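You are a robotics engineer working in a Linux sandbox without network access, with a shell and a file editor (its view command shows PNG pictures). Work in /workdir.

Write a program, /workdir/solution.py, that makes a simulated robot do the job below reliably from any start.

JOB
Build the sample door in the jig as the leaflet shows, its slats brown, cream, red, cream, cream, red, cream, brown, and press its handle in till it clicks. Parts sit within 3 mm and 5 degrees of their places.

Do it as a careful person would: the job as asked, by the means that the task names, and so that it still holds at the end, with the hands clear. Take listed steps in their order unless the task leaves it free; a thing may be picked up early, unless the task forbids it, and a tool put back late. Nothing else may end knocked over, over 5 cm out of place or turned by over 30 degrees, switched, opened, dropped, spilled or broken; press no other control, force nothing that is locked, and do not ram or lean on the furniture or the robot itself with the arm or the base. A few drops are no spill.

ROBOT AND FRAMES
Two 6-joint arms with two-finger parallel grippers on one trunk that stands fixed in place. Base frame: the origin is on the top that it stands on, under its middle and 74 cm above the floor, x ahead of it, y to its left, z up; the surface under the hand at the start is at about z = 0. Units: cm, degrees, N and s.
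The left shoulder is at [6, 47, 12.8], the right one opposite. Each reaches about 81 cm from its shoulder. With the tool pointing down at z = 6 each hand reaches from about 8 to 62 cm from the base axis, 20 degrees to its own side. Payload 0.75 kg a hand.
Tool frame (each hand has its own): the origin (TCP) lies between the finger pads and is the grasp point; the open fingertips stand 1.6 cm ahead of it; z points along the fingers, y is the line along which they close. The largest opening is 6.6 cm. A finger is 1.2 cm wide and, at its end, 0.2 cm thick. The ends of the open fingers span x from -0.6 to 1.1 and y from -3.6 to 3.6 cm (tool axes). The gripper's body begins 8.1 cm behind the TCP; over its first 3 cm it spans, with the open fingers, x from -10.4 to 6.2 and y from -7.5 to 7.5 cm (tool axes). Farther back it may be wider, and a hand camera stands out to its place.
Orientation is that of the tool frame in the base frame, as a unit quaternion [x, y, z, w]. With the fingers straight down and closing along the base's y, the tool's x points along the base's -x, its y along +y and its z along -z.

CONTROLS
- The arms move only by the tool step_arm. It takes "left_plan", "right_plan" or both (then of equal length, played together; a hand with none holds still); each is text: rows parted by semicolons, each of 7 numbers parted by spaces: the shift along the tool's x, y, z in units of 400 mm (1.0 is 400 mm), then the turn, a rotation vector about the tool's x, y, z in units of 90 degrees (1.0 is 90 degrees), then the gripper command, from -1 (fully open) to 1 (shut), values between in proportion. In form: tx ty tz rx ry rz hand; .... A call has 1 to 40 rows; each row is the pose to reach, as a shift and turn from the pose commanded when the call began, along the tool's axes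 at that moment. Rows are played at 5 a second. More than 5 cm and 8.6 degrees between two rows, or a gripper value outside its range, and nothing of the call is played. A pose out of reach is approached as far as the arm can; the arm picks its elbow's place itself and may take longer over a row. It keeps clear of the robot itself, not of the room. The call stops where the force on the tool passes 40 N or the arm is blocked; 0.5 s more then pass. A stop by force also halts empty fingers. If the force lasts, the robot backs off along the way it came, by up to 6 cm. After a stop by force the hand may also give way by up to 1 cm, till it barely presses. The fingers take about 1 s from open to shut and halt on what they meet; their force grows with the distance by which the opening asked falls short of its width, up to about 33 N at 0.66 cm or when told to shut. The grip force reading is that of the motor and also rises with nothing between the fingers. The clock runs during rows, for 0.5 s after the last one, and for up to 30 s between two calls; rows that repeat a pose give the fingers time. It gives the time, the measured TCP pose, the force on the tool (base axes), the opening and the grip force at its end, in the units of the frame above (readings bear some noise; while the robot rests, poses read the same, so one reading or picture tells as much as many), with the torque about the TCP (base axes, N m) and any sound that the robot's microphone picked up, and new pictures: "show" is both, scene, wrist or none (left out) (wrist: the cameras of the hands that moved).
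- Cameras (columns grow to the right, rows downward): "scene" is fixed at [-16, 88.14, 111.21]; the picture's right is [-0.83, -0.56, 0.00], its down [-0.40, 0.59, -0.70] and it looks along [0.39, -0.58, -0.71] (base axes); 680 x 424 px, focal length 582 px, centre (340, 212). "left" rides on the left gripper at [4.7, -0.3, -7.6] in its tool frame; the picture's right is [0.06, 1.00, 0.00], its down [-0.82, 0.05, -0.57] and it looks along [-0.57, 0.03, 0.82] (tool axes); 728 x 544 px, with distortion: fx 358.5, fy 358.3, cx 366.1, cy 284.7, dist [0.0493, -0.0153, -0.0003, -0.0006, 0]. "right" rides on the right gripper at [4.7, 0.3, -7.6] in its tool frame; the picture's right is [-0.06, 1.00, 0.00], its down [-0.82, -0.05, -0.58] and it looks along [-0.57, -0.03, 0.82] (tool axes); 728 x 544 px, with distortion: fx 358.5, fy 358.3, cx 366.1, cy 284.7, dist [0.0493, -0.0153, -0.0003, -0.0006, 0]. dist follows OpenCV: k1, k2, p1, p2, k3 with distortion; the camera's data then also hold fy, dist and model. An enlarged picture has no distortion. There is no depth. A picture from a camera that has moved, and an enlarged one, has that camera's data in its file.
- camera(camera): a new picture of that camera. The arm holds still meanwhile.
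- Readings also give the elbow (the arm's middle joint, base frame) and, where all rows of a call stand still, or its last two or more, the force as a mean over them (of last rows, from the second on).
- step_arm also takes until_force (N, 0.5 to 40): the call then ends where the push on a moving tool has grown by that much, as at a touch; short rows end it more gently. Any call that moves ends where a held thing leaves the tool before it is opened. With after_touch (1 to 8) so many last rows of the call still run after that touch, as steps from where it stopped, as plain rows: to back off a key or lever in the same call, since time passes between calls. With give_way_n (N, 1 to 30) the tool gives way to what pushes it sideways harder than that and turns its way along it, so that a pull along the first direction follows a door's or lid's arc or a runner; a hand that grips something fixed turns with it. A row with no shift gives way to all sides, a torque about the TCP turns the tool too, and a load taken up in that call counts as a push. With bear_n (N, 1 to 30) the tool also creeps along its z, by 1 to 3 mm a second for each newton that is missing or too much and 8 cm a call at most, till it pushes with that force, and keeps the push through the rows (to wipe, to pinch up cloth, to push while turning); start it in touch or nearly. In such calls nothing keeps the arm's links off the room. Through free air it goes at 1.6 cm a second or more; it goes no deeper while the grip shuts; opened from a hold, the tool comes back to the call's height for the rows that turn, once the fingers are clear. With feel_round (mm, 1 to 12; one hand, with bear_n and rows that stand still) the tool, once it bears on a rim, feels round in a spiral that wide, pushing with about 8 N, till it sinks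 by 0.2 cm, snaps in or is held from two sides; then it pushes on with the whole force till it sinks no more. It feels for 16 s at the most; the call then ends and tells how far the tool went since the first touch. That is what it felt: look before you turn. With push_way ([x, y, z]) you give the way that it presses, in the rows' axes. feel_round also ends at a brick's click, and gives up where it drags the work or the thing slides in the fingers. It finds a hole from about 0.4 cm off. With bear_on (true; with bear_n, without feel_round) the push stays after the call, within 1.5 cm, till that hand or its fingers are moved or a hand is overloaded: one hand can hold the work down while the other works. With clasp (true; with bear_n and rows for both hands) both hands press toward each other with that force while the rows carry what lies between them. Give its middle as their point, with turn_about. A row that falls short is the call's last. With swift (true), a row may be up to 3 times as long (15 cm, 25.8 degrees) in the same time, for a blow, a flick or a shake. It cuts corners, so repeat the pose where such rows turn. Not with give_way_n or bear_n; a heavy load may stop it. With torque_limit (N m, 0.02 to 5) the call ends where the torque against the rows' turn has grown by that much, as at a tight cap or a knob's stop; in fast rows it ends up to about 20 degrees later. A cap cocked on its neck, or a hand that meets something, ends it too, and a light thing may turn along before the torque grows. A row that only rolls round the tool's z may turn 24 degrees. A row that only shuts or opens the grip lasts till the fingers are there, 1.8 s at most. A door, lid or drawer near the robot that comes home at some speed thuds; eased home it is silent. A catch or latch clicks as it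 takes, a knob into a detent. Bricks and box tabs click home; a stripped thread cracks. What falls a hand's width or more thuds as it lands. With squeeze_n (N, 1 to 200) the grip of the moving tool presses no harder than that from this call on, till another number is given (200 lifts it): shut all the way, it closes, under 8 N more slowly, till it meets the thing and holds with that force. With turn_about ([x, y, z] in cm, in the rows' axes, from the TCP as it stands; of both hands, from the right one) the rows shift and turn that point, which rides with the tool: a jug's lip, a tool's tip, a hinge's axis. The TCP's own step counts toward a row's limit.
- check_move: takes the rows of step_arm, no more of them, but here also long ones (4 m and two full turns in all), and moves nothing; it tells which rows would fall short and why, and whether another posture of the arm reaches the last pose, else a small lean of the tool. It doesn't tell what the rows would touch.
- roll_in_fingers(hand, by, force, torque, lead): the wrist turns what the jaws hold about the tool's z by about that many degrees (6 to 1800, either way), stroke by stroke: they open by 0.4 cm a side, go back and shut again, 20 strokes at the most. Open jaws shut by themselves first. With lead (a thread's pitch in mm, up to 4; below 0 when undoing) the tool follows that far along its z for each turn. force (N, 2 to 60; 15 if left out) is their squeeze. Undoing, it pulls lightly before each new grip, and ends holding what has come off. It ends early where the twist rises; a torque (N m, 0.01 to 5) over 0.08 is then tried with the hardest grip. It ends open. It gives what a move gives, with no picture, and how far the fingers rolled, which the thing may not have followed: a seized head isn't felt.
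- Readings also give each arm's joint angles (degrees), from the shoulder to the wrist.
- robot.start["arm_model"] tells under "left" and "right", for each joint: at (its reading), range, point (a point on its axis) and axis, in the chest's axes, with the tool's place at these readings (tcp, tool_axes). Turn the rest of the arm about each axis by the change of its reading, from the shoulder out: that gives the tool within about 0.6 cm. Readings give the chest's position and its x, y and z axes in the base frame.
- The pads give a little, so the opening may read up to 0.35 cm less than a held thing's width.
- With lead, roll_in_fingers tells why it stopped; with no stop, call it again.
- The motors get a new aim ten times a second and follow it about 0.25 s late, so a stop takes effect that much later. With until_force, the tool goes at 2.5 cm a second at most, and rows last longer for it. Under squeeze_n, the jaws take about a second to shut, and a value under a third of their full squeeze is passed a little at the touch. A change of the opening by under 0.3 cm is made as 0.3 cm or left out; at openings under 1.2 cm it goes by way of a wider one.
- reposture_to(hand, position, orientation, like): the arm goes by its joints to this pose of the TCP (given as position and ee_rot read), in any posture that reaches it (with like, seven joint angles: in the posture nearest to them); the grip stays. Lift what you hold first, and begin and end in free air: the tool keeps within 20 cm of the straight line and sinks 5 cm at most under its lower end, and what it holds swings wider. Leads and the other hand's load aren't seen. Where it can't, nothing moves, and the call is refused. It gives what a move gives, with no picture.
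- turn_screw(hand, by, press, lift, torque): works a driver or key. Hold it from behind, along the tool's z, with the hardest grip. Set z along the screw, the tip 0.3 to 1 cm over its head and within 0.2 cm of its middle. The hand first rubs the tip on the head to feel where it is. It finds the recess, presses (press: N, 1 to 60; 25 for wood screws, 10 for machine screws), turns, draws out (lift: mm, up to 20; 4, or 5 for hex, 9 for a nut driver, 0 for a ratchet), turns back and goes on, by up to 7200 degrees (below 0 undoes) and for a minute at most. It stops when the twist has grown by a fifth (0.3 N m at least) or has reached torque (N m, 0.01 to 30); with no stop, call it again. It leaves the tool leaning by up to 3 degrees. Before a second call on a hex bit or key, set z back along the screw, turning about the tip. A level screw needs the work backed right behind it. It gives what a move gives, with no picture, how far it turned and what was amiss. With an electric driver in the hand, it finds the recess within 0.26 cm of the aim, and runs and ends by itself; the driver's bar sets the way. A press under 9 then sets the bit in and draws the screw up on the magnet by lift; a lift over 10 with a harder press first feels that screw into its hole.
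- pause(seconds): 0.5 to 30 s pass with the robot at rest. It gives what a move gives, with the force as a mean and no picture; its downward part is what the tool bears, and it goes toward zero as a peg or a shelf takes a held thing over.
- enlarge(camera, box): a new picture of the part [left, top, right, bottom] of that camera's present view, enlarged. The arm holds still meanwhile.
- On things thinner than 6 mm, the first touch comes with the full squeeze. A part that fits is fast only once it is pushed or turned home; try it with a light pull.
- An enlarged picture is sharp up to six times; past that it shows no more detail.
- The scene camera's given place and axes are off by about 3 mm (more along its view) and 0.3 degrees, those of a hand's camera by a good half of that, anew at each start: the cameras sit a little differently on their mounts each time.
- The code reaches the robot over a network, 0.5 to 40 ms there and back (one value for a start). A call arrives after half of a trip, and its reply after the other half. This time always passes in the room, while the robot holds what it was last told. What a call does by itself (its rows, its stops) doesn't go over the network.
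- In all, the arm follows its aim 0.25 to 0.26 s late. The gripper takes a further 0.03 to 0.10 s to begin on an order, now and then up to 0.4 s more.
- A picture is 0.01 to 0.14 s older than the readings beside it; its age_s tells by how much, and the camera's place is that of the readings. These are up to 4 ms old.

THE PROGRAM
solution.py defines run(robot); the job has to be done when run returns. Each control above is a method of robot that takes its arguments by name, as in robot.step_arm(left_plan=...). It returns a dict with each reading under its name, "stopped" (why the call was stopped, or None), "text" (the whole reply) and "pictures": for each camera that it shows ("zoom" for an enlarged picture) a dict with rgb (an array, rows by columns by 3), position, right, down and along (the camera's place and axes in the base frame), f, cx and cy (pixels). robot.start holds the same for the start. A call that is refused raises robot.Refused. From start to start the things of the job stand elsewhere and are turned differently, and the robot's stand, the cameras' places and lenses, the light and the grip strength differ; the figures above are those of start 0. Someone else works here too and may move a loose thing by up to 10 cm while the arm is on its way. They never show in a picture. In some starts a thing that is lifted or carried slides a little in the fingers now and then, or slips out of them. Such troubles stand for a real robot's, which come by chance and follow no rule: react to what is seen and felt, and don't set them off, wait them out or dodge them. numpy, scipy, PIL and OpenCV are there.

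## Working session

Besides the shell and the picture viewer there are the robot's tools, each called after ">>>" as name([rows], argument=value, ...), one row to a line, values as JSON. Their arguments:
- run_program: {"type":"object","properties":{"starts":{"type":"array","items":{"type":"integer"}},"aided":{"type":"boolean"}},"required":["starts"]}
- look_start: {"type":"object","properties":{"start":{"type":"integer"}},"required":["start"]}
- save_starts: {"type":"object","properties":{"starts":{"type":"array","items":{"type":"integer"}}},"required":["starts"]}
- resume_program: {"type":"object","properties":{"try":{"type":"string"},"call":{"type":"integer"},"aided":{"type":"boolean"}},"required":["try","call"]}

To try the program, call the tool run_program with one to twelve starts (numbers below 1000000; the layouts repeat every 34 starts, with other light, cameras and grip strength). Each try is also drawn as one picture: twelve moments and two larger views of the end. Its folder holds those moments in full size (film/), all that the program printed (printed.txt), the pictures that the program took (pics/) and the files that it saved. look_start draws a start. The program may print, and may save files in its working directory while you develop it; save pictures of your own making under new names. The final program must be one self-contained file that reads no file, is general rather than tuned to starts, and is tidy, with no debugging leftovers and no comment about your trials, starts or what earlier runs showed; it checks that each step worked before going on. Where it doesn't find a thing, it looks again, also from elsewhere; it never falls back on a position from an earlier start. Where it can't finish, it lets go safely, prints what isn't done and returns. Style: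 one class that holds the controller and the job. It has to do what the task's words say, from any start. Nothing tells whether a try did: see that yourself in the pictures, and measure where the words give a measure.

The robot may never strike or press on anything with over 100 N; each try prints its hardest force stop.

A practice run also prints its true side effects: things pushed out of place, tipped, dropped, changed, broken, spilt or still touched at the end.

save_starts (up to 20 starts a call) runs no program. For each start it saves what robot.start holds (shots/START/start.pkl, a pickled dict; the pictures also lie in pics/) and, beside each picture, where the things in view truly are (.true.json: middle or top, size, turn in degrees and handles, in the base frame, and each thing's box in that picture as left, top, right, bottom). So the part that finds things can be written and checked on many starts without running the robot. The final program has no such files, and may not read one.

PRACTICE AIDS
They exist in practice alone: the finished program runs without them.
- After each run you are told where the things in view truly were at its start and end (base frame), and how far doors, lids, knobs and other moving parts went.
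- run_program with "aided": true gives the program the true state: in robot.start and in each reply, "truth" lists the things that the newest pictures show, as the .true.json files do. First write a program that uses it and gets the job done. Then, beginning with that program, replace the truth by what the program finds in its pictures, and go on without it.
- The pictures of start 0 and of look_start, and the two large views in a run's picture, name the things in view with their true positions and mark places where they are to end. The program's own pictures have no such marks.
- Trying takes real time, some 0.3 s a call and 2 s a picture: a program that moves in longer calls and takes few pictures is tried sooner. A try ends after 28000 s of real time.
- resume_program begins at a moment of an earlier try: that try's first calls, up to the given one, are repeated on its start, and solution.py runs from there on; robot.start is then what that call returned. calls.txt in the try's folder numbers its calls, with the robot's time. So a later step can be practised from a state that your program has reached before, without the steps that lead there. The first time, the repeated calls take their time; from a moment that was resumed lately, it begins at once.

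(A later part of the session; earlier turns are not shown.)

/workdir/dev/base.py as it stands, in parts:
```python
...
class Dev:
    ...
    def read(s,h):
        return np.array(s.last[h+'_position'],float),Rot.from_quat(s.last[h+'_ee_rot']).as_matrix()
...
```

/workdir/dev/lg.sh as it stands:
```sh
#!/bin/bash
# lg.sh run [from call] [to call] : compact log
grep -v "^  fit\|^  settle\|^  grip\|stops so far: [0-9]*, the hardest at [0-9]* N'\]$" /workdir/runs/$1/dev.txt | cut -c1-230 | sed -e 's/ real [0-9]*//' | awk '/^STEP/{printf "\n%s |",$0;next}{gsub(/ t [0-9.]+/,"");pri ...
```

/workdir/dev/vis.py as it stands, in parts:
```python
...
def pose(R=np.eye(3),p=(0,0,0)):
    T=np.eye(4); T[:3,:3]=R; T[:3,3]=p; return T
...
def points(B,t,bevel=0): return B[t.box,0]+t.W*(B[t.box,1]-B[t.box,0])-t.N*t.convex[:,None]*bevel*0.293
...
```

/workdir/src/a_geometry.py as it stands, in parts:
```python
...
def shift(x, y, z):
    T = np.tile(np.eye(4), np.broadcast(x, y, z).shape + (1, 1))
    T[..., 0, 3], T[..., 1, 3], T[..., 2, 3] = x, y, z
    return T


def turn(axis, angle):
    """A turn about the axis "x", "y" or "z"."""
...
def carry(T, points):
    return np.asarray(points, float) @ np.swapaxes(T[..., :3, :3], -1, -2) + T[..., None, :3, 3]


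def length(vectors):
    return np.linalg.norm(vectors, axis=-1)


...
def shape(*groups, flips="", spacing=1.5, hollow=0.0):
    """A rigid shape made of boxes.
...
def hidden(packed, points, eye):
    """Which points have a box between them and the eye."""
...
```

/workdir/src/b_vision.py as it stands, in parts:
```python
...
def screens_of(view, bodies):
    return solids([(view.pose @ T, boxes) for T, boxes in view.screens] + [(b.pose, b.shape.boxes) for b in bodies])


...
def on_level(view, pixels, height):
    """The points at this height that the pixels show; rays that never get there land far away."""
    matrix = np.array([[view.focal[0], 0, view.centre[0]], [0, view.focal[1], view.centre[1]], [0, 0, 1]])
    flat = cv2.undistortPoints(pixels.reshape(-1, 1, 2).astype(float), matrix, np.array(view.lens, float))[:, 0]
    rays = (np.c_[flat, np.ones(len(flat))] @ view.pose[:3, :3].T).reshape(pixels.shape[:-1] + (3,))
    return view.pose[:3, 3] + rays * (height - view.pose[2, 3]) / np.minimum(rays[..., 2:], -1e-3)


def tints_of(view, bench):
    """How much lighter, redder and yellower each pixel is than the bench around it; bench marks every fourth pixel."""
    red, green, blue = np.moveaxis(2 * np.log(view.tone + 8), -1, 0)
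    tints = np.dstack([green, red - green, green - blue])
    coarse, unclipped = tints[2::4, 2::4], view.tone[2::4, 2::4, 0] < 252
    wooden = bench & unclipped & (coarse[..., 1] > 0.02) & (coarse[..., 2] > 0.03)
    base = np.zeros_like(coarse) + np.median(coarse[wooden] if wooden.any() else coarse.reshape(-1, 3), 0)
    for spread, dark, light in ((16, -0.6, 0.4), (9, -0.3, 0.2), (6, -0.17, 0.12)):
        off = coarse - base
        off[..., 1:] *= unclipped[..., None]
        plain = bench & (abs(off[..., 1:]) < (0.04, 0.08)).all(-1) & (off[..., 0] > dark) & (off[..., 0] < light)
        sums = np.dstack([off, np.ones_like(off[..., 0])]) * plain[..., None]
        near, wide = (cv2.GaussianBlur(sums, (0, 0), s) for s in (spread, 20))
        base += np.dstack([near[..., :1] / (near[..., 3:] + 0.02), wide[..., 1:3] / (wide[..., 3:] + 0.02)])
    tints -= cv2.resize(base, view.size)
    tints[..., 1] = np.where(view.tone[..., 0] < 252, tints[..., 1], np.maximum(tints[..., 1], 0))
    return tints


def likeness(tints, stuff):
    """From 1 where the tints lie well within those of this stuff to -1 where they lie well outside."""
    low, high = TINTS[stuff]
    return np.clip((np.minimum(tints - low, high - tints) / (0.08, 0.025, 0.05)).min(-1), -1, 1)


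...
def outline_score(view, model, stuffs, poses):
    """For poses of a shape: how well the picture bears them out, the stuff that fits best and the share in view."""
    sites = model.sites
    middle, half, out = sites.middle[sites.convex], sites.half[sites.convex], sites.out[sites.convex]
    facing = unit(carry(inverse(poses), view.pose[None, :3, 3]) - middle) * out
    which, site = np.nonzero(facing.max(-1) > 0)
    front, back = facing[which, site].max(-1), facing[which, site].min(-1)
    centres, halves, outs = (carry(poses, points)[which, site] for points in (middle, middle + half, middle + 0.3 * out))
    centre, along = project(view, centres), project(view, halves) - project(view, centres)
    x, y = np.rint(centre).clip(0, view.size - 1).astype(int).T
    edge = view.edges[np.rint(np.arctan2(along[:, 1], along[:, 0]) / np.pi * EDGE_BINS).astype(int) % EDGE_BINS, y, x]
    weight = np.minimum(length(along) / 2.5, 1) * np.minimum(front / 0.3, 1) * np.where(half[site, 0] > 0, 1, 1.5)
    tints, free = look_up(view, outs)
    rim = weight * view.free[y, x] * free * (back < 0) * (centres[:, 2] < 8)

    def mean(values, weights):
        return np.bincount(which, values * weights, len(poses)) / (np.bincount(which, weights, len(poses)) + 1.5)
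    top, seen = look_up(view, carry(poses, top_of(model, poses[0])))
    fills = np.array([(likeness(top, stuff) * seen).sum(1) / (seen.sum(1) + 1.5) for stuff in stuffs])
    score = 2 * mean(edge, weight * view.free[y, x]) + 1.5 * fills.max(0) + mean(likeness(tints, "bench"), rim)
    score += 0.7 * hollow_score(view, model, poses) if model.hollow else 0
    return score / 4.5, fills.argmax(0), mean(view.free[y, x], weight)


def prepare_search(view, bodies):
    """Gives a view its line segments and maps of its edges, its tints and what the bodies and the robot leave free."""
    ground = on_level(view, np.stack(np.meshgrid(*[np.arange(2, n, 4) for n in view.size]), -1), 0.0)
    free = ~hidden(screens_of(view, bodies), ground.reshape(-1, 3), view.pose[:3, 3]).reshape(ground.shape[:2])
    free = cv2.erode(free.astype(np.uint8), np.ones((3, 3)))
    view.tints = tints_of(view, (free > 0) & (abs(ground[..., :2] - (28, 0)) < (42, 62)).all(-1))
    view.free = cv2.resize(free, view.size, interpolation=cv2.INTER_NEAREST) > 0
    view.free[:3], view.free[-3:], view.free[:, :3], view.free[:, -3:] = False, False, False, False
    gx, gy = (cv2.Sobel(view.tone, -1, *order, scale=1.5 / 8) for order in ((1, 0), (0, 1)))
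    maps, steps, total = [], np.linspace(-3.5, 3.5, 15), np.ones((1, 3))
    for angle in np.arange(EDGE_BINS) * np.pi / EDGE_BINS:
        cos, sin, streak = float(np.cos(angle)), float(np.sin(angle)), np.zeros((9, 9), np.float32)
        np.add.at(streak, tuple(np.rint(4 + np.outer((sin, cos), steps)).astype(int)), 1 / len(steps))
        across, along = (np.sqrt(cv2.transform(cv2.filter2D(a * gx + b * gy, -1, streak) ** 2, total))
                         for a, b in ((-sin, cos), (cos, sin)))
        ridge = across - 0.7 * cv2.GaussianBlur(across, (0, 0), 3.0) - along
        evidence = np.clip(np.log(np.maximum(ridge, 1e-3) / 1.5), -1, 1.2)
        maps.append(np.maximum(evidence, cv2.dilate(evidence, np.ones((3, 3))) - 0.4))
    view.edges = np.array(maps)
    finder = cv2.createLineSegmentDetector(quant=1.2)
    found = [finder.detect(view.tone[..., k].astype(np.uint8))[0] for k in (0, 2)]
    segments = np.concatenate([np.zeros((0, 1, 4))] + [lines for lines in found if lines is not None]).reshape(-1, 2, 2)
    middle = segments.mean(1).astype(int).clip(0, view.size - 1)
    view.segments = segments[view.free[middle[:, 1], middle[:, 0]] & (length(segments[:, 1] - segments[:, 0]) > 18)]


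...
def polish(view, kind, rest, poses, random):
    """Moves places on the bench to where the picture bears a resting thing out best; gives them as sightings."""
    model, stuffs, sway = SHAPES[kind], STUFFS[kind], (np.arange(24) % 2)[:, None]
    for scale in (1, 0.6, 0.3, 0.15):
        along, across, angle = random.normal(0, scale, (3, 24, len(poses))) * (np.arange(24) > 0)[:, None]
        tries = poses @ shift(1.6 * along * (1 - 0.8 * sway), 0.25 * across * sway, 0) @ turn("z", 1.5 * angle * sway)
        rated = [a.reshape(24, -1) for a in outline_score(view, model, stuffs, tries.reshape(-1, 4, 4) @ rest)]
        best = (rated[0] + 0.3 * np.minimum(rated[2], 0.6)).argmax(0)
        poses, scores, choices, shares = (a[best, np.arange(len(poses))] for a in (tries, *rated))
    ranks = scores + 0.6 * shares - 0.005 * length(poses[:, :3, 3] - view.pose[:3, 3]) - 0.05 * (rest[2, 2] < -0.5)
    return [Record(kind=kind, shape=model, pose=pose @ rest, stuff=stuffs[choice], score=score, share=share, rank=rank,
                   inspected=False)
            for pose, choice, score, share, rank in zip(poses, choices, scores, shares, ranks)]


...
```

>>> run_program(starts=[64,65,66,67,57,69])

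```text
start 64: the program ran to its end; ended at 1347 s after 892 calls; force stops 0; side effects: none; picture: runs/029_start64/film.png
truly, at the start (base frame, cm): grooved oak stile middle [48.1, -17.3, 1.0], turned -108.0 degrees; grooved oak stile middle [45.0, -27.2, 1.0], turned -88.0 degrees; plain oak rail middle [56.9, 12.8, 1.5], turned -52.0 degrees; walnut slat middle [46.7, 38.7, 0.8], turned 86.0 degrees; maple slat middle [24.5, 36.3, 0.8], turned -84.0 degrees; cherry slat middle [50.8, 42.4, 0.8], turned -88.0 degrees; maple slat middle [29.7, 40.1, 0.8], turned 95.0 degrees; plain oak rail middle [23.9, 11.4, 1.5], turned -90.0 degrees; maple slat middle [54.9, 43.6, 0.8], turned -94.0 degrees; cherry slat middle [17.7, 26.7, 0.8], turned -82.0 degrees; maple slat middle [36.7, 37.7, 0.8], turned -104.0 degrees; walnut slat middle [42.2, 41.8, 0.8], turned -90.0 degrees; slotted oak rail middle [18.8, -24.4, 1.5], turned 109.0 degrees; brass carrying handle middle [38.1, -8.0, 0.9], turned 0.0 degrees
truly, at the end (base frame, cm): grooved oak stile middle [41.0, 0.9, 12.8], turned -90.0 degrees; grooved oak stile middle [41.0, 19.1, 12.8], turned 90.0 degrees; plain oak rail middle [41.0, 10.0, 13.9], turned -90.0 degrees; walnut slat middle [41.0, 10.0, 6.8], turned 90.0 degrees; maple slat middle [41.0, 10.0, 11.6], turned 90.0 degrees; cherry slat middle [41.0, 10.1, 17.7], turned -90.0 degrees; maple slat middle [41.0, 10.0, 8.4], turned -90.0 degrees; plain oak rail middle [41.0, 10.0, 4.5], turned 90.0 degrees; maple slat middle [41.0, 10.0, 16.2], turned 90.0 degrees; cherry slat middle [41.0, 10.0, 10.0], turned 90.0 degrees; maple slat middle [41.0, 10.1, 19.3], turned 90.0 degrees; walnut slat middle [41.0, 10.0, 20.9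], turned 90.0 degrees; slotted oak rail middle [41.0, 10.0, 23.2], turned -90.0 degrees; brass carrying handle middle [41.0, 10.0, 25.9], turned -89.0 degrees; leaflet middle [67.4, 43.0, 13.3], turned -90.0 degrees
Part 1: the left arm was stopped on its way.
Part 2: the right arm was stopped on its way.
Part 3: the right hand doesn't get to the rail.
Part 3: the left arm was stopped on its way.
Part 4: the left arm was stopped on its way.
Part 5: the left arm was stopped on its way.
Part 6: the left arm was stopped on its way.
Part 6: the slat isn't where it was.
Part 8: the rail isn't where it was.
Part 9: the left arm was stopped on its way.
Part 11: the slat isn't where it was.
Part 13: the right arm was stopped on its way.
Part 14: the right arm was stopped on its way.
The door is built and its handle has clicked in.
The tops of the stiles are within 1.6 mm of their places.

start 65: the program ran to its end; ended at 2199 s after 1307 calls; force stops 0; side effects: none; picture: runs/029_start65/film.png
truly, at the start (base frame, cm): grooved oak stile middle [45.3, -17.1, 1.0], turned -64.0 degrees; grooved oak stile middle [48.2, -30.4, 1.0], turned -91.0 degrees; plain oak rail middle [22.0, 17.1, 1.5], turned -93.0 degrees; walnut slat middle [36.8, 45.3, 0.8], turned 75.0 degrees; maple slat middle [23.5, 42.3, 0.8], turned -96.0 degrees; cherry slat middle [48.4, 38.8, 0.8], turned 79.0 degrees; maple slat middle [47.4, 27.8, 0.8], turned -4.0 degrees; plain oak rail middle [21.2, -29.9, 1.5], turned 47.0 degrees; maple slat middle [55.1, 43.9, 0.8], turned -89.0 degrees; cherry slat middle [29.8, 39.0, 0.8], turned -96.0 degrees; maple slat middle [4.1, 23.7, 0.8], turned 53.0 degrees; walnut slat middle [42.8, 42.9, 0.8], turned -97.0 degrees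; slotted oak rail middle [53.8, 2.8, 1.5], turned 100.0 degrees; brass carrying handle middle [30.0, 4.4, 0.7], turned -166.0 degrees; leaflet middle [67.2, 43.5, 13.3], turned -91.0 degrees
truly, at the end (base frame, cm): grooved oak stile middle [41.0, 0.9, 12.8], turned -90.0 degrees; grooved oak stile middle [41.0, 19.1, 12.8], turned 90.0 degrees; plain oak rail middle [41.0, 10.0, 4.5], turned 90.0 degrees; walnut slat middle [41.0, 10.0, 6.8], turned 90.0 degrees; maple slat middle [41.0, 10.0, 16.2], turned -90.0 degrees; cherry slat middle [41.0, 10.0, 17.8], turned 90.0 degrees; maple slat middle [41.0, 10.0, 11.6], turned 90.0 degrees; plain oak rail middle [23.3, -7.9, 1.9], turned 25.0 degrees; maple slat middle [57.8, 29.5, 2.1], turned -85.0 degrees; cherry slat middle [41.0, 10.0, 10.0], turned 90.0 degrees; maple slat middle [41.0, 10.0, 8.4], turned -90.0 degrees; walnut slat middle [57.6, 29.4, 0.7], turned -90.0 degrees; slotted oak rail middle [41.0, 10.0, 13.9], turned 90.0 degrees; brass carrying handle middle [30.0, 4.4, 0.7], turned -166.0 degrees; leaflet middle [67.9, 43.6, 13.3], turned -89.0 degrees
Part 1: the left arm was stopped on its way.
Part 3: the right arm was stopped on its way.
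Part 4: the left arm was stopped on its way.
Part 4: the fingers have no room at the slat.
Part 6: the right arm was stopped on its way.
Part 7: the fingers have no room at the slat.
Part 8: the fingers have no room at the slat.
Part 8: no oak rail is to be seen.
Part 8: the left hand has missed the slat.
Part 8: no oak rail is to be seen.
Part 8: no oak rail is to be seen.
Part 8: no oak rail is to be seen.
Part 8: the right arm was stopped on its way.
Part 9: the left arm was stopped on its way.
Part 10: the left arm was stopped on its way.
Part 11: no cream slat is to be seen.
Part 11: no cream slat is to be seen.
Part 11: no cream slat is to be seen.
Part 11: no cream slat is to be seen.
Part 11: no cream slat is to be seen.
Part 11: no cream slat is to be seen.
Part 11: no cream slat is to be seen.

start 66: the program ran to its end; ended at 1325 s after 870 calls; force stops 0; side effects: none; picture: runs/029_start66/film.png
truly, at the start (base frame, cm): grooved oak stile middle [42.7, -28.6, 1.0], turned -105.0 degrees; grooved oak stile middle [45.6, -37.5, 1.0], turned -86.0 degrees; plain oak rail middle [11.0, -12.0, 1.5], turned 90.0 degrees; walnut slat middle [47.6, 31.9, 0.8], turned -95.0 degrees; maple slat middle [36.1, 35.5, 0.8], turned -75.0 degrees; cherry slat middle [53.1, 36.9, 0.8], turned -85.0 degrees; maple slat middle [20.8, 10.8, 0.8], turned -3.0 degrees; plain oak rail middle [36.6, -17.7, 1.5], turned -24.0 degrees; maple slat middle [55.4, 1.7, 0.8], turned 77.0 degrees; cherry slat middle [24.9, 34.0, 0.8], turned -83.0 degrees; maple slat middle [9.2, 26.9, 0.8], turned -101.0 degrees; walnut slat middle [30.2, 26.0, 0.8], turned -85.0 degrees; slotted oak rail middle [56.8, -47.5, 1.5], turned 140.0 degrees; brass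 carrying handle middle [29.5, 3.1, 0.7], turned 76.0 degrees; leaflet middle [67.3, 34.4, 13.3], turned -89.0 degrees
truly, at the end (base frame, cm): grooved oak stile middle [41.0, -9.1, 12.8], turned -90.0 degrees; grooved oak stile middle [41.0, 9.1, 12.8], turned 90.0 degrees; plain oak rail middle [41.0, 0.0, 4.5], turned 90.0 degrees; walnut slat middle [41.0, 0.0, 6.8], turned -90.0 degrees; maple slat middle [41.0, 0.0, 19.3], turned -90.0 degrees; cherry slat middle [41.0, 0.0, 10.0], turned -90.0 degrees; maple slat middle [41.0, 0.0, 16.2], turned 90.0 degrees; plain oak rail middle [41.0, 0.0, 13.9], turned -90.0 degrees; maple slat middle [41.0, 0.0, 8.4], turned 90.0 degrees; cherry slat middle [41.0, 0.0, 17.7], turned -90.0 degrees; maple slat middle [41.0, 0.0, 11.6], turned -90.0 degrees; walnut slat middle [41.0, 0.0, 20.9], turned 90.0 degrees; slotted oak rail middle [41.0, 0.1, 23.2], turned -90.0 degrees; brass carrying handle middle [41.0, 0.1, 25.9], turned 90.0 degrees; leaflet middle [67.3, 34.4, 13.3], turned -89.0 degrees
Part 2: the right arm was stopped on its way.
Part 5: the slat has slipped out of the left hand.
Part 5: the left arm was stopped on its way.
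Part 6: the slat isn't where it was.
Part 7: the slat has slipped out of the left hand.
Part 8: the right arm was stopped on its way.
Part 9: the right arm was stopped on its way.
Part 10: the right arm was stopped on its way.
Part 12: the left arm was stopped on its way.
Part 13: the left arm was stopped on its way.
Part 14: the left arm was stopped on its way.
The door is built and its handle has clicked in.
The tops of the stiles are within 1.3 mm of their places.

start 67: the program ran to its end; ended at 1297 s after 828 calls; force stops 0; side effects: none; picture: runs/029_start67/film.png
truly, at the start (base frame, cm): grooved oak stile middle [53.2, -40.7, 1.0], turned -98.0 degrees; grooved oak stile middle [45.0, -50.7, 1.0], turned -85.0 degrees; plain oak rail middle [27.6, 4.6, 1.5], turned -134.0 degrees; walnut slat middle [49.5, 0.6, 0.8], turned 120.0 degrees; maple slat middle [25.0, 21.0, 0.8], turned -90.0 degrees; cherry slat middle [42.5, 18.8, 0.8], turned 91.0 degrees; maple slat middle [37.4, 18.2, 0.8], turned -94.0 degrees; plain oak rail middle [14.1, -28.0, 1.5], turned -108.0 degrees; maple slat middle [49.9, 19.0, 0.8], turned 114.0 degrees; cherry slat middle [30.3, 23.9, 0.8], turned -89.0 degrees; maple slat middle [33.6, 21.0, 0.8], turned -90.0 degrees; walnut slat middle [9.4, 14.4, 0.8], turned 49.0 degrees; slotted oak rail middle [54.5, -26.4, 1.5], turned 13.0 degrees; brass carrying handle middle [24.1, -9.1, 0.7], turned 165.0 degrees; leaflet middle [66.2, 20.7, 13.3], turned -92.0 degrees
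truly, at the end (base frame, cm): 
Part 2: the stile isn't where it was.
Part 3: the right arm was stopped on its way.
Part 4: no free way for the right arm.
Part 4: the right arm was stopped on its way.
Part 5: the right arm was stopped on its way.
Part 6: the right arm was stopped on its way.
Part 9: the right arm was stopped on its way.
Part 11: the left arm was stopped on its way.
Part 12: the slat isn't where it was.
Part 12: the slat isn't where it was.
Part 12: the right arm was stopped on its way.
Part 13: the right arm was stopped on its way.
Part 14: the right arm was stopped on its way.

start 57: the program ran to its end; ended at 539 s after 336 calls; force stops 0; side effects: none; picture: runs/029_start57/film.png
truly, at the start (base frame, cm): grooved oak stile middle [37.1, -19.1, 1.0], turned -104.0 degrees; grooved oak stile middle [45.4, -28.9, 1.0], turned -90.0 degrees; plain oak rail middle [23.7, 12.9, 1.5], turned -116.0 degrees; walnut slat middle [43.0, 39.8, 0.8], turned -88.0 degrees; maple slat middle [13.9, 29.8, 0.8], turned -109.0 degrees; cherry slat middle [47.9, 38.6, 0.8], turned -80.0 degrees; maple slat middle [39.3, 37.5, 0.8], turned -93.0 degrees; plain oak rail middle [14.2, -29.6, 1.5], turned -175.0 degrees; maple slat middle [50.8, 20.4, 0.8], turned -86.0 degrees; cherry slat middle [25.8, 35.1, 0.8], turned -62.0 degrees; maple slat middle [33.4, 51.4, 0.8], turned 88.0 degrees; walnut slat middle [32.4, 16.4, 0.8], turned -95.0 degrees; slotted oak rail middle [53.3, -36.5, 1.5], turned 178.0 degrees; brass carrying handle middle [54.8, 1.0, 0.7], turned 84.0 degrees; leaflet middle [67.4, 43.0, 13.3], turned -90.0 degrees
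truly, at the end (base frame, cm): grooved oak stile middle [41.0, 19.1, 12.8], turned 90.0 degrees; grooved oak stile middle [41.0, 0.9, 12.8], turned -90.0 degrees; plain oak rail middle [38.2, 11.4, 4.0], turned 172.0 degrees; walnut slat middle [43.0, 39.8, 0.8], turned -88.0 degrees; maple slat middle [13.9, 29.8, 0.8], turned -109.0 degrees; cherry slat middle [47.9, 38.6, 0.8], turned -80.0 degrees; maple slat middle [39.3, 37.5, 0.8], turned -93.0 degrees; plain oak rail middle [41.1, 10.1, 6.4], turned -90.0 degrees; maple slat middle [50.8, 20.4, 0.8], turned -86.0 degrees; cherry slat middle [25.8, 35.1, 0.8], turned -62.0 degrees; maple slat middle [33.4, 51.4, 0.8], turned 88.0 degrees; walnut slat middle [32.5, 19.0, 0.8], turned -96.0 degrees; slotted oak rail middle [53.3, -36.5, 1.5], turned 178.0 degrees; brass carrying handle middle [54.8, 1.0, 0.7], turned 84.0 degrees; leaflet middle [67.4, 43.0, 13.3], turned -90.0 degrees
Part 2: the right arm was stopped on its way.
Part 3: the right arm was stopped on its way.
Not done: the rail doesn't go home. Not in place: oak rail, brown slat, cream slat, red slat, cream slat, oak rail, cream slat, red slat, cream slat, brown slat, oak slotted rail, brass handle.

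start 69: the program ran to its end; ended at 1441 s after 965 calls; force stops 1, the hardest at 40 N; side effects: sd rail0 was dropped, not set down; sd top10 was dropped, not set down; sd handle was dropped, not set down; picture: runs/029_start69/film.png
truly, at the start (base frame, cm): grooved oak stile middle [39.2, -41.4, 1.0], turned -85.0 degrees; grooved oak stile middle [37.9, -52.4, 1.0], turned -85.0 degrees; plain oak rail middle [29.3, -2.7, 1.5], turned -84.0 degrees; walnut slat middle [42.9, 10.5, 0.8], turned -179.0 degrees; maple slat middle [17.5, 1.2, 0.8], turned -134.0 degrees; cherry slat middle [52.1, 28.6, 0.8], turned 88.0 degrees; maple slat middle [19.7, 25.2, 0.8], turned 139.0 degrees; plain oak rail middle [17.2, -21.1, 1.5], turned 106.0 degrees; maple slat middle [60.5, -11.8, 0.8], turned 1.0 degrees; cherry slat middle [30.3, 22.3, 0.8], turned -87.0 degrees; maple slat middle [35.5, 30.1, 0.8], turned 89.0 degrees; walnut slat middle [41.1, 23.1, 0.8], turned -103.0 degrees; slotted oak rail middle [57.9, -22.9, 1.5], turned 173.0 degrees; brass carrying handle middle [7.0, -32.1, 0.7], turned 169.0 degrees; leaflet middle [67.4, 23.0, 13.3], turned -90.0 degrees
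truly, at the end (base frame, cm): grooved oak stile middle [41.0, -19.1, 12.8], turned -90.0 degrees; grooved oak stile middle [41.0, -0.9, 12.8], turned 90.0 degrees; plain oak rail middle [41.0, -10.0, 13.9], turned -90.0 degrees; walnut slat middle [41.0, -10.0, 6.8], turned 90.0 degrees; maple slat middle [41.0, -10.0, 11.6], turned -90.0 degrees; cherry slat middle [41.0, -10.1, 17.7], turned -90.0 degrees; maple slat middle [41.0, -10.1, 16.2], turned -90.0 degrees; plain oak rail middle [41.0, -10.0, 4.5], turned 90.0 degrees; maple slat middle [41.0, -10.1, 19.3], turned -90.0 degrees; cherry slat middle [41.0, -10.0, 10.0], turned -90.0 degrees; maple slat middle [41.0, -10.0, 8.4], turned 90.0 degrees; walnut slat middle [41.0, -10.0, 20.9], turned 90.0 degrees; slotted oak rail middle [41.0, -10.0, 23.2], turned -90.0 degrees; brass carrying handle middle [41.0, -10.0, 25.9], turned -91.0 degrees
Part 1: the right arm was stopped on its way.
Part 1: the handle has slipped out of the right hand.
Part 1: the right hand doesn't get to the handle.
Part 4: the right arm was stopped on its way.
Part 5: the left arm was stopped on its way.
Part 6: the right arm was stopped on its way.
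Part 8: the left arm was stopped on its way.
Part 9: the right arm was stopped on its way.
Part 10: the left arm was stopped on its way.
Part 11: the left arm was stopped on its way.
Part 12: the left arm was stopped on its way.
Part 13: the right arm was stopped on its way.
Part 14: the right arm was stopped on its way.
The door is built and its handle has clicked in.
The tops of the stiles are within 1.0 mm of their places.
```

```bash
cd /workdir/dev; grep -h "DROP" ../runs/029_*/dev.txt | wc -l; ./lg.sh 029_start67 | tail -n 14 | cut -c1-330; echo; ./lg.sh 029_start65 | sed -e 's/heights \[[^]]*\]//g' | grep -v "confirm \[\]" | cut -c1-260 | sed -n '2,75p'
```

```text
46
STEP 11 None call 707 t 1106.9 | inspect ['slat'] call 709;
STEP 11 None call 711 t 1111.7 | pick ['slat'] call 711;
STEP 11 right call 721 t 1131.0 | watch ['slat'] call 722;   trace thread 0 [ 8.13 -0.07 -1.46 -7.87  0.03 -1.38] [ 0.18  0.31 -0.34];
STEP 12 None call 737 t 1154.4 | confirm [] call 737;   heights [-0.01 -0.03];
STEP 12 None call 738 t 1154.4 | pick ['slotted rail'] call 738;
STEP 12 right call 749 t 1171.4 | hand_over ['right'] call 750;   DROP slotted rail call 751 [ 44. -36.  12.] [ 0.9  0.3 -0.3] jig [ 41. -10.]; PRINT Part 13: the right arm was stopped on its way.;
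STEP 12 None call 755 t 1178.0 | inspect ['slotted rail'] call 757;
STEP 12 None call 759 t 1186.5 | pick ['slotted rail'] call 759;
STEP 12 right call 768 t 1201.5 | hand_over ['right'] call 769;
STEP 12 left call 784 t 1224.3 | watch ['slotted rail'] call 785;   trace thread 0 [ 7.9   0.07 -1.87 -8.1   0.06 -1.91] [-0.47 -0.15  0.02];
STEP 13 None call 801 t 1248.4 | confirm [] call 801;   heights [-0.19 -0.08];
STEP 13 None call 802 t 1248.4 | pick ['handle'] call 802; step_aside ['left'] call 802;
STEP 13 right call 813 t 1272.5 | watch ['handle'] call 814;   DROP handle call 816 [ 31. -13.  19.] [-0.6  0.7 -0.4] jig [ 41. -10.];   note ['heard: thud']; PRINT Part 14: the right arm was stopped on its way.;
STEP 13 None call 820 t 1283.2 | Traceback (most recent call last):;   File "/workdir/dev/harness.py", line 140, in main;     d.build();     ~~~~~~~^^;   File "door.py", line 2002, in build;     self.advance();     ~~~~~~~~~~~~^^;   File "/workdir/dev/harness.py", line 71, in advance;     adv(s);     ~~~^^^;   File "door.py", li

STEP 0 None call 43 t 76.8 | pick ['slotted rail'] call 43;
STEP 0 left call 52 t 89.3 | put_down ['left'] call 53;   DROP slotted rail call 54 [26. -3. 10.] [-0.5 -0.8  0. ] jig [41. 10.]; PRINT Part 1: the left arm was stopped on its way.;
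STEP 0 None call 58 t 96.9 | inspect ['stile'] call 60;
STEP 0 None call 62 t 107.5 | inspect ['stile'] call 62;
STEP 0 None call 64 t 111.2 | pick ['stile'] call 64;
STEP 0 right call 76 t 127.6 | hand_over ['right'] call 77;
STEP 0 left call 90 t 146.2 | watch ['stile'] call 91;   trace thread 0 [ 1.33 -0.01 -2.19 -1.87 -0.07 -2.29] [-0.37 -1.8   0.96];
STEP 1 None call 108 t 168.9 | pick ['stile'] call 108;
STEP 1 right call 119 t 184.1 | watch ['stile'] call 120;   trace thread 0 [ 1.   -0.01 -1.92 -2.2  -0.01 -2.01] [-0.59 -1.63 -0.09];
STEP 2 None call 136 t 209.3 | pick ['rail'] call 136;
STEP 2 right call 144 t 222.5 | hand_over ['right'] call 145;   DROP rail call 146 [23. -7. 14.] [ 1.   0.1 -0.2] jig [41. 10.]; PRINT Part 3: the right arm was stopped on its way.;
STEP 2 None call 150 t 230.3 | inspect ['rail'] call 154;
STEP 2 None call 156 t 243.2 | pick ['rail'] call 156;
STEP 2 right call 165 t 259.0 | hand_over ['right'] call 166;
STEP 2 left call 179 t 273.4 | watch ['rail'] call 180;   trace thread 0 [ 7.91 -0.02 -1.37 -8.09 -0.01 -1.49] [-0.16 -0.46 -0.03];
STEP 3 None call 196 t 302.9 | pick ['slat'] call 196;
STEP 3 left call 205 t 320.3 | hand_over ['left'] call 206; step_aside ['right'] call 206;   DROP slat call 208 [53. 30. 15.] [-0.2 -1.   0.1] jig [41. 10.];   note ['heard: thud']; PRINT Part 4: the left arm was stopped on its way.;
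STEP 3 None call 212 t 332.5 | inspect ['slat'] call 216;
STEP 3 None call 218 t 341.2 | pick ['slat'] call 218; PRINT Part 4: the fingers have no room at the slat.;
STEP 3 None call 220 t 345.7 | inspect ['slat'] call 220;
STEP 3 None call 222 t 350.9 | pick ['slat'] call 222;
STEP 3 left call 231 t 365.0 | hand_over ['left'] call 232;
STEP 3 right call 250 t 385.2 | watch ['slat'] call 251;   trace thread 0 [ 8.17 -0.15 -1.73 -7.82  0.04 -1.79] [-0.09 -0.22 -0.7 ];
STEP 4 None call 269 t 416.4 | inspect ['slat'] call 269;
STEP 4 None call 271 t 422.5 | inspect ['slat'] call 271;
STEP 4 None call 273 t 427.8 | pick ['slat'] call 273;
STEP 4 left call 281 t 442.2 | hand_over ['left'] call 282; step_aside ['right'] call 282;
STEP 4 right call 298 t 470.2 | watch ['slat'] call 299;   trace thread 0 [ 8.09 -0.06 -1.43 -7.91 -0.11 -1.27] [1.41 0.6  0.2 ];
STEP 5 None call 322 t 508.4 | inspect ['slat'] call 322;
STEP 5 None call 324 t 520.2 | pick ['slat'] call 324;
STEP 5 left call 335 t 534.7 | hand_over ['left'] call 336;
STEP 5 right call 350 t 557.2 | watch ['slat'] call 351;   DROP slat call 353 [35. 13. 26.] [-0.2  0.8 -0.5] jig [41. 10.];   note ['heard: thud']; PRINT Part 6: the right arm was stopped on its way.;
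STEP 5 None call 358 t 568.0 | pick ['slat'] call 360;
STEP 5 left call 371 t 586.7 | hand_over ['left'] call 372; step_aside ['right'] call 372;
STEP 5 right call 389 t 615.2 | watch ['slat'] call 390;   trace thread 0 [ 8.1  -0.07 -1.17 -7.9  -0.1  -1.1 ] [-1.32  0.24  0.12];
STEP 6 None call 410 t 639.5 | inspect ['slat'] call 410;
STEP 6 None call 412 t 642.9 | inspect ['slat'] call 412;
STEP 6 None call 414 t 647.4 | pick ['slat'] call 414; PRINT Part 7: the fingers have no room at the slat.;
STEP 6 None call 417 t 654.6 | inspect ['slat'] call 417;
STEP 6 None call 419 t 658.5 | pick ['slat'] call 419;
STEP 6 left call 428 t 670.8 | hand_over ['left'] call 429; step_aside ['right'] call 429;
STEP 6 right call 446 t 704.1 | watch ['slat'] call 447;   trace thread 0 [ 7.83 -0.31  0.01 -8.15 -0.13 -0.66] [ 0.97 -2.38 -0.64];   trace thread 1 [ 7.98 -0.06 -2.05 -8.01 -0.12 -1.81] [0.5  0.87 0.19];
STEP 7 None call 472 t 737.2 | inspect ['rail'] call 472;
STEP 7 None call 474 t 743.6 | inspect ['rail'] call 480;
STEP 7 None call 482 t 756.0 | inspect ['rail'] call 502;
STEP 7 None call 507 t 799.9 | inspect ['rail'] call 528;
STEP 7 None call 530 t 843.7 | inspect ['slat'] call 550;
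STEP 7 None call 552 t 878.8 | pick ['slat'] call 552; PRINT Part 8: the fingers have no room at the slat.;
STEP 7 None call 554 t 882.9 | PRINT Part 8: no oak rail is to be seen.;
STEP 7 None call 586 t 940.7 | inspect ['slotted rail'] call 586;
STEP 7 None call 588 t 944.1 | inspect ['slat'] call 608;
STEP 7 None call 613 t 988.3 | pick ['slat'] call 613; PRINT Part 8: the left hand has missed the slat.;
STEP 7 None call 624 t 1003.5 | inspect ['rail'] call 644;
STEP 7 None call 646 t 1039.2 | inspect ['rail'] call 668;
STEP 7 None call 670 t 1081.8 | inspect ['rail'] call 690;
STEP 7 None call 692 t 1114.7 | PRINT Part 8: no oak rail is to be seen.;
STEP 7 None call 744 t 1204.5 | PRINT Part 8: no oak rail is to be seen.;
STEP 7 None call 778 t 1272.1 | PRINT Part 8: no oak rail is to be seen.;
STEP 7 None call 810 t 1341.9 | inspect ['rail'] call 828;
STEP 7 None call 832 t 1384.1 | pick ['rail'] call 832;
STEP 7 right call 841 t 1395.2 | watch ['rail'] call 842;   DROP rail call 844 [ 52. -12.  39.] [ 0.3  0.9 -0.4] jig [41. 10.];   note ['heard: thud, thud']; PRINT Part 8: the right arm was stopped on its way.;
STEP 7 None call 849 t 1409.8 | inspect ['rail'] call 883; step_aside ['left'] call 883;
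STEP 7 None call 886 t 1475.1 | pick ['rail'] call 886;
STEP 7 right call 896 t 1494.0 | watch ['rail'] call 897;   trace thread 0 [ 8.03 -0.   -2.02 -7.97 -0.11 -1.85] [-0.36  0.61  0.4 ];
STEP 8 None call 913 t 1520.5 | inspect ['slat'] call 913;
STEP 8 None call 916 t 1527.2 | inspect ['slat'] call 916;
STEP 8 None call 918 t 1530.3 | pick ['slat'] call 918;
STEP 8 left call 927 t 1544.1 | hand_over ['left'] call 928; step_aside ['right'] call 928;   DROP slat call 930 [57. 30. 15.] [-0.1  1.  -0.2] jig [41. 10.]; PRINT Part 9: the left arm was stopped on its way.;
STEP 8 None call 934 t 1557.0 | inspect ['slat'] call 954;
STEP 8 None call 956 t 1591.1 | pick ['slat'] call 956;
STEP 8 left call 965 t 1602.9 | hand_over ['left'] call 966;
STEP 8 right call 980 t 1617.7 | watch ['slat'] call 981;   trace thread 0 [ 8.13 -0.02 -1.85 -7.87 -0.03 -1.71] [1.32 0.5  0.04];
STEP 9 None call 1002 t 1646.9 | inspect ['slat'] call 1002;
STEP 9 None call 1004 t 1651.6 | pick ['slat'] call 1004; step_aside ['right'] call 1004;
```

```bash
cd /workdir/dev; tail -n 22 ../runs/029_start67/dev.txt | cut -c1-200; ./lg.sh 029_start57 | tail -n 5 | cut -c1-900; ls ../runs/029_start65/pics | grep -v json | awk -F_ '$1>=40 && $1<=200' | tr '\n' ' '
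```

```text
    ~~~^^^
  File "door.py", line 1939, in advance
    self.search_bench(lambda: not self.missing(), 10)
    ~~~~~~~~~~~~~~~~~^^^^^^^^^^^^^^^^^^^^^^^^^^^^^^^^
  File "door.py", line 1236, in search_bench
    self.notice(view)
    ~~~~~~~~~~~^^^^^^
  File "door.py", line 1198, in notice
    for sighting in search(view, kind, rest, self.random)], []
                    ~~~~~~^^^^^^^^^^^^^^^^^^^^^^^^^^^^^^^
  File "door.py", line 704, in search
    poses, best = guesses(view, SHAPES[kind], rest), []
                  ~~~~~~~^^^^^^^^^^^^^^^^^^^^^^^^^^
  File "door.py", line 676, in guesses
    ends = on_level(view, view.segments, centre[2])
  File "door.py", line 576, in on_level
    flat = cv2.undistortPoints(pixels.reshape(-1, 1, 2).astype(float), matrix, np.array(view.lens, float))[:, 0]
           ~~~~~~~~~~~~~~~~~~~^^^^^^^^^^^^^^^^^^^^^^^^^^^^^^^^^^^^^^^^^^^^^^^^^^^^^^^^^^^^^^^^^^^^^^^^^^^^
cv2.error: OpenCV(4.12.0) /io/opencv/modules/calib3d/src/undistort.dispatch.cpp:347: error: (-215:Assertion failed) CV_IS_MAT(_src) && CV_IS_MAT(_dst) && (_src->rows == 1 || _src->cols == 1) && (_dst-


end 1296.9 1249
STEP 2 None call 194 t 311.4 | inspect ['rail'] call 214;
STEP 2 None call 217 t 355.1 | pick ['rail'] call 217;
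STEP 2 right call 225 t 368.5 | hand_over ['right'] call 226;
STEP 2 left call 241 t 385.3 | watch ['rail'] call 242;   trace thread 0 [ 7.93  0.07 -1.65 -8.07  0.12 -1.65] [-0.01  0.02 -0.18];
STEP 3 None call 256 t 412.1 | confirm [] call 256;   heights None;   heights [1.86 1.82]; press ['rail'] call 259;   heights [2.18 2.13];   trace press 0.0 0.9 -0.16 False;   trace press 0.5 7.6 0.01 False;   trace press 1.0 10.5 0.02 False;   trace press 1.5 15.0 0.05 False;   trace press 2.0 17.9 0.06 False;   trace press 2.5 26.3 0.08 False;   heights [1.89 1.83]; press ['rail'] call 272;   heights [2.21 2.14];   trace press 0.0 0.0 -0.14 False;   trace press 0.5 5.7 0.05 False;   trace press 1.0 11.4 0.06 False;   trace press 1.5 15.4 0.06 False;   trace press 2.0 17.2 0.05 False;   trace press 2.5 25.4 0.11 False;   heights [1.88 1.83]; press ['rail'] call 286;   heights [2.25 2.13];   trace press 0.0 2.4 -0.01 False;   trace press 0.5 11.5 0.04 False;   trace press 1.0 16.2 0.08 False;   trace press 1.5 17.3 0.06 False;   trace press 2.0 24.1 0.08 False;   heights [1.85 1.84]; pre
040_right.png 042_left.png 045_left.png 047_right.png 050_left.png 052_right.png 055_left.png 057_zoom.png 061_zoom.png 067_left.png 076_left.png 079_right.png 081_right.png 084_zoom.png 088_zoom.png 096_right.png 099_right.png 101_left.png 102_right.png 105_left.png 106_right.png 112_left.png 116_zoom.png 117_left.png 121_zoom.png 122_left.png 125_zoom.png 126_left.png 131_left.png 134_zoom.png 137_zoom.png 144_right.png 148_zoom.png 149_right.png 152_zoom.png 153_right.png 156_zoom.png 157_right.png 162_right.png 165_zoom.png 167_zoom.png 172_right.png 180_right.png 182_left.png 185_left.png 187_zoom.png 190_zoom.png 196_right.png 198_right.png 200_left.png 
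```

View /workdir/runs/029_start65/film.png

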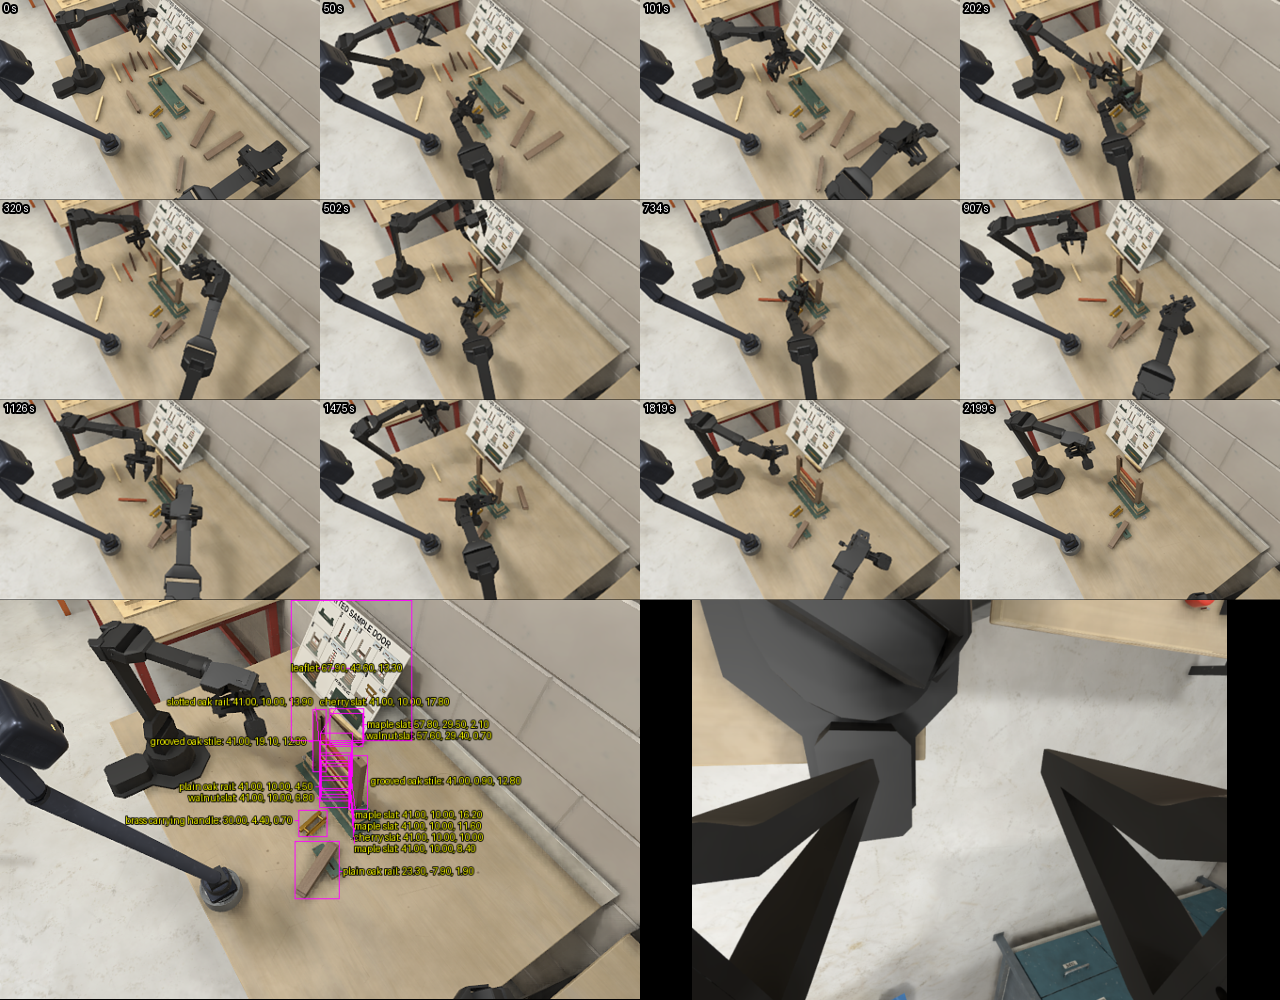

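```bash
cd /workdir; cp -r src dev/src_029; cat dev/edit.py; cat dev/fake.py | head -40; python - <<'E'
def sub(p,*pairs):
    s=open(p).read()
    for a,b in pairs:
        assert s.count(a)==1,(p,a,s.count(a)); s=s.replace(a,b)
    open(p,'w').write(s)
sub('src/b_vision.py',
(''' - 0.05 * (rest[2, 2] < -0.5)''',''),
('''                   inspected=False)''','''                   inspected=False, examined=False)'''),
('''    score = 2 * mean(edge, weight * view.free[y, x]) + 1.5 * fills.max(0) + mean(likeness(tints, "bench"), rim)
''','''    around = np.max([likeness(tints, ground) for ground in view.grounds], 0)
    score = 2 * mean(edge, weight * view.free[y, x]) + 1.5 * fills.max(0) + mean(around, rim)
'''),
('''def prepare_search(view, bodies):
    """Gives a view its line segments and maps of its edges, its tints and what the bodies and the robot leave free."""
    ground = on_level(view, np.stack(np.meshgrid(*[np.arange(2, n, 4) for n in view.size]), -1), 0.0)
    free = ~hidden(screens_of(view, bodies), ground.reshape(-1, 3), view.pose[:3, 3]).reshape(ground.shape[:2])
    free = cv2.erode(free.astype(np.uint8), np.ones((3, 3)))
    view.tints = tints_of(view, (free > 0) & (abs(ground[..., :2] - (28, 0)) < (42, 62)).all(-1))
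    view.free = cv2.resize(free, view.size, interpolation=cv2.INTER_NEAREST) > 0
''','''def prepare_search(view, bodies, ledges=()):
    """Gives a view its line segments and maps of its edges, its tints and what the bodies and the robot leave free.

    The bodies' green tops at the heights in ledges count as free, too.
    """
    grid, packed = np.stack(np.meshgrid(*[np.arange(2, n, 4) for n in view.size]), -1), screens_of(view, bodies)

    def open_down_to(height):
        return ~hidden(packed, on_level(view, grid, height).reshape(-1, 3), view.pose[:3, 3]).reshape(grid.shape[:2])
    areas = [open_down_to(0)] + [open_down_to(height + 0.05) & ~open_down_to(height - 0.05) for height in ledges]
    areas = [cv2.erode(area.astype(np.uint8), np.ones((3, 3))) for area in areas]
    view.tints = tints_of(view, (areas[0] > 0) & on_bench(on_level(view, grid, 0)))
    view.grounds = ("bench", "green") if ledges else ("bench",)
    view.free = cv2.resize(sum(areas), view.size, interpolation=cv2.INTER_NEAREST) > 0
'''),
('''    flat = cv2.undistortPoints(pixels.reshape(-1, 1, 2).astype(float), matrix, np.array(view.lens, float))[:, 0]
''','''    flat = cv2.undistortPoints(pixels.reshape(-1, 1, 2).astype(float), matrix, np.array(view.lens, float))[:, 0]
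'''),
('''def tints_of(view, bench):''','''def on_bench(points):
    return (abs(points[..., :2] - (28, 0)) < (42, 62)).all(-1)


def tints_of(view, bench):'''),
('''    poses, best = guesses(view, SHAPES[kind], rest), []
    if len(poses):
        top,''','''    poses, best = guesses(view, SHAPES[kind], rest) if len(view.segments) else [], []
    if len(poses):
        top,'''))
E
python dev/edit.py <<'E'
@@ prepare_search
def guesses(view, model, rest):
    """Poses of a resting shape that put one of its long edges on a line segment of the picture, from either end."""
    sites, segments, poses = model.sites, np.concatenate([view.segments, view.segments[:, ::-1]]), []
    for edge in np.unique(sites.edge[sites.convex & (sites.half[:, 0] > 0)]):
        middles, halves = sites.middle[sites.edge == edge], sites.half[sites.edge == edge]
        half = halves.sum(0) / 0.72
        ends = carry(rest, middles.mean(0) + np.array([-half, half]))
        for start, stop in (ends, ends[::-1]) if half[0] > 0.6 * model.half[0] else ():
            first, share = on_level(view, segments[:, 0], start[2]), np.ones(len(segments))
            for _ in range(3):
                run = on_level(view, segments[:, 1], start[2] + np.minimum(share, 1)[:, None] * (stop[2] - start[2])) - first
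                share = length(run) / length(stop - start)
            found = shift(*first.T) @ turn("z", heading_of(run) - heading_of(stop - start)) @ shift(*-start)
            poses.append(found[(share > 0.2) & (share < 1.15) & on_bench(found[:, :3, 3])])
    return np.concatenate(poses)
@@ unit
def heading_of(vectors):
    return np.degrees(np.arctan2(vectors[..., 1], vectors[..., 0]))
@@ heading_of
def footing(pose):
    """The level frame on the bench right under a pose."""
    return shift(*pose[:2, 3], 0) @ turn("z", heading_of(pose[:3, 0]))
E
grep -n "def notice" -A 28 src/d_survey.py | head -5
```

```text
"""edit.py: reads stdin with blocks '@@ file' followed by defs; replaces same-named defs (top level or methods) or appends."""
import sys,re,ast,textwrap
def spans(text):
    out={}; L=text.splitlines(True)
    starts=[(i,m) for i,l in enumerate(L) if (m:=re.match(r'^(    )?def (\w+)',l))]
    top=None
    for i,m in starts:
        ind=len(m.group(1) or '')
        if ind==4:
            k=i
            while k>=0 and not re.match(r'^(def|class) ',L[k]): k-=1
            if k>=0 and L[k].startswith('def'): continue
        j=i+1
        while j<len(L) and (not L[j].strip() or len(L[j])-len(L[j].lstrip())>ind): j+=1
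        while not L[j-1].strip(): j-=1
        out[(ind,m.group(2))]=(i,j)
    return out,L
import glob
for block in re.split(r'^@@ *',sys.stdin.read(),flags=re.M)[1:]:
    head,body=block.split('\n',1); head=head.split(); S,B=spans(body); after=head[0] if head else None
    if after=='delete':
        for name in head[1:]:
            for f in sorted(glob.glob('/workdir/src/*.py')):
                s,L=spans(open(f).read())
                for k in[(0,name),(4,name)]:
                    if k in s:
                        a,b=s[k]
                        while a>0 and not L[a-1].strip(): a-=1
                        open(f,'w').write(''.join(L[:a]+L[b:])); print('deleted',name)
        continue
    for key,(i,j) in sorted(S.items(),key=lambda t:t[1]):
        new=B[i:j]; done=False
        for f in sorted(glob.glob('/workdir/src/*.py')):
            s,L=spans(open(f).read())
            if key in s: a,b=s[key]; open(f,'w').write(''.join(L[:a]+new+L[b:])); done=True; break
        if not done:
            for f in sorted(glob.glob('/workdir/src/*.py')):
                s,L=spans(open(f).read())
                if (key[0],after) in s: a,b=s[(key[0],after)]; open(f,'w').write(''.join(L[:b]+['\n']*(1 if key[0] else 2)+new+L[b:])); done=True; break
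        if not done: print('NOT PLACED',key)
        after=key[1]
# smoke test without the simulator
import pickle,sys,os,numpy as np
sys.path.insert(0,'/workdir'); sys.path.insert(0,'/workdir/dev')
import build; M=build.load()
from scipy.spatial.transform import Rotation
class Fake:
    class Refused(Exception): pass
    def __init__(s,n):
        s.start=pickle.load(open(f'/workdir/shots/{n}/start.pkl','rb')); s.r=dict(s.start); s.T={}; s.M={}
        for h in M.HANDS:
            s.T[h]=M.frame(s.r[h+'_position'],Rotation.from_quat(s.r[h+'_ee_rot']).as_matrix().T); s.M[h]=M.inverse(s.T[h])@M.view_of(s.start['pictures'][h]).pose
    def step_arm(s,**k):
        s.r=dict(s.r)
        for h in M.HANDS:
            if h+'_plan' in k:
                rows=np.array([[float(x) for x in r.split()] for r in k[h+'_plan'].split(';')]); T=s.T[h]=s.T[h]@M.pose_of(rows[-1,:6]*([40]*3+[90]*3))
                s.r[h+'_position']=T[:3,3]; s.r[h+'_ee_rot']=Rotation.from_matrix(T[:3,:3]).as_quat(); s.r['time_s']+=.5+.2*len(rows); s.r[h+'_grip_width']=3.3*(1-rows[-1,6])
        return s.r
    def camera(s,camera):
        T=s.T[camera]@s.M[camera]; p=dict(s.start['pictures'][camera],position=T[:3,3],right=T[:3,0],down=T[:3,1],along=T[:3,2]); return dict(pictures={camera:p,'zoom':p})
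    def reposture_to(s,**k): return dict(s.r,stopped=None)
    def enlarge(s,camera,box): return s.camera(camera)
if __name__=='__main__':
    os.makedirs('/tmp/start3',exist_ok=True); os.chdir('/tmp/start3')
    import solution; solution.run(Fake(3))
71:    def notice(self, view):
72-        """Brings what is known of the bench up to date with a view; parts of a disturbed kind may lie on any side."""
73-        prepare_search(view, [thing for thing in self.things() if not among(thing, self.loose)])
74-        kinds = {kind for kind, _ in STEPS[len(self.built):]} | ({"stand"} - set(self.fixtures))
75-        sightings, kept = [sighting for kind in sorted(kinds) for rest in RESTS[kind][:3 if kind in self.disturbed else 1]
```

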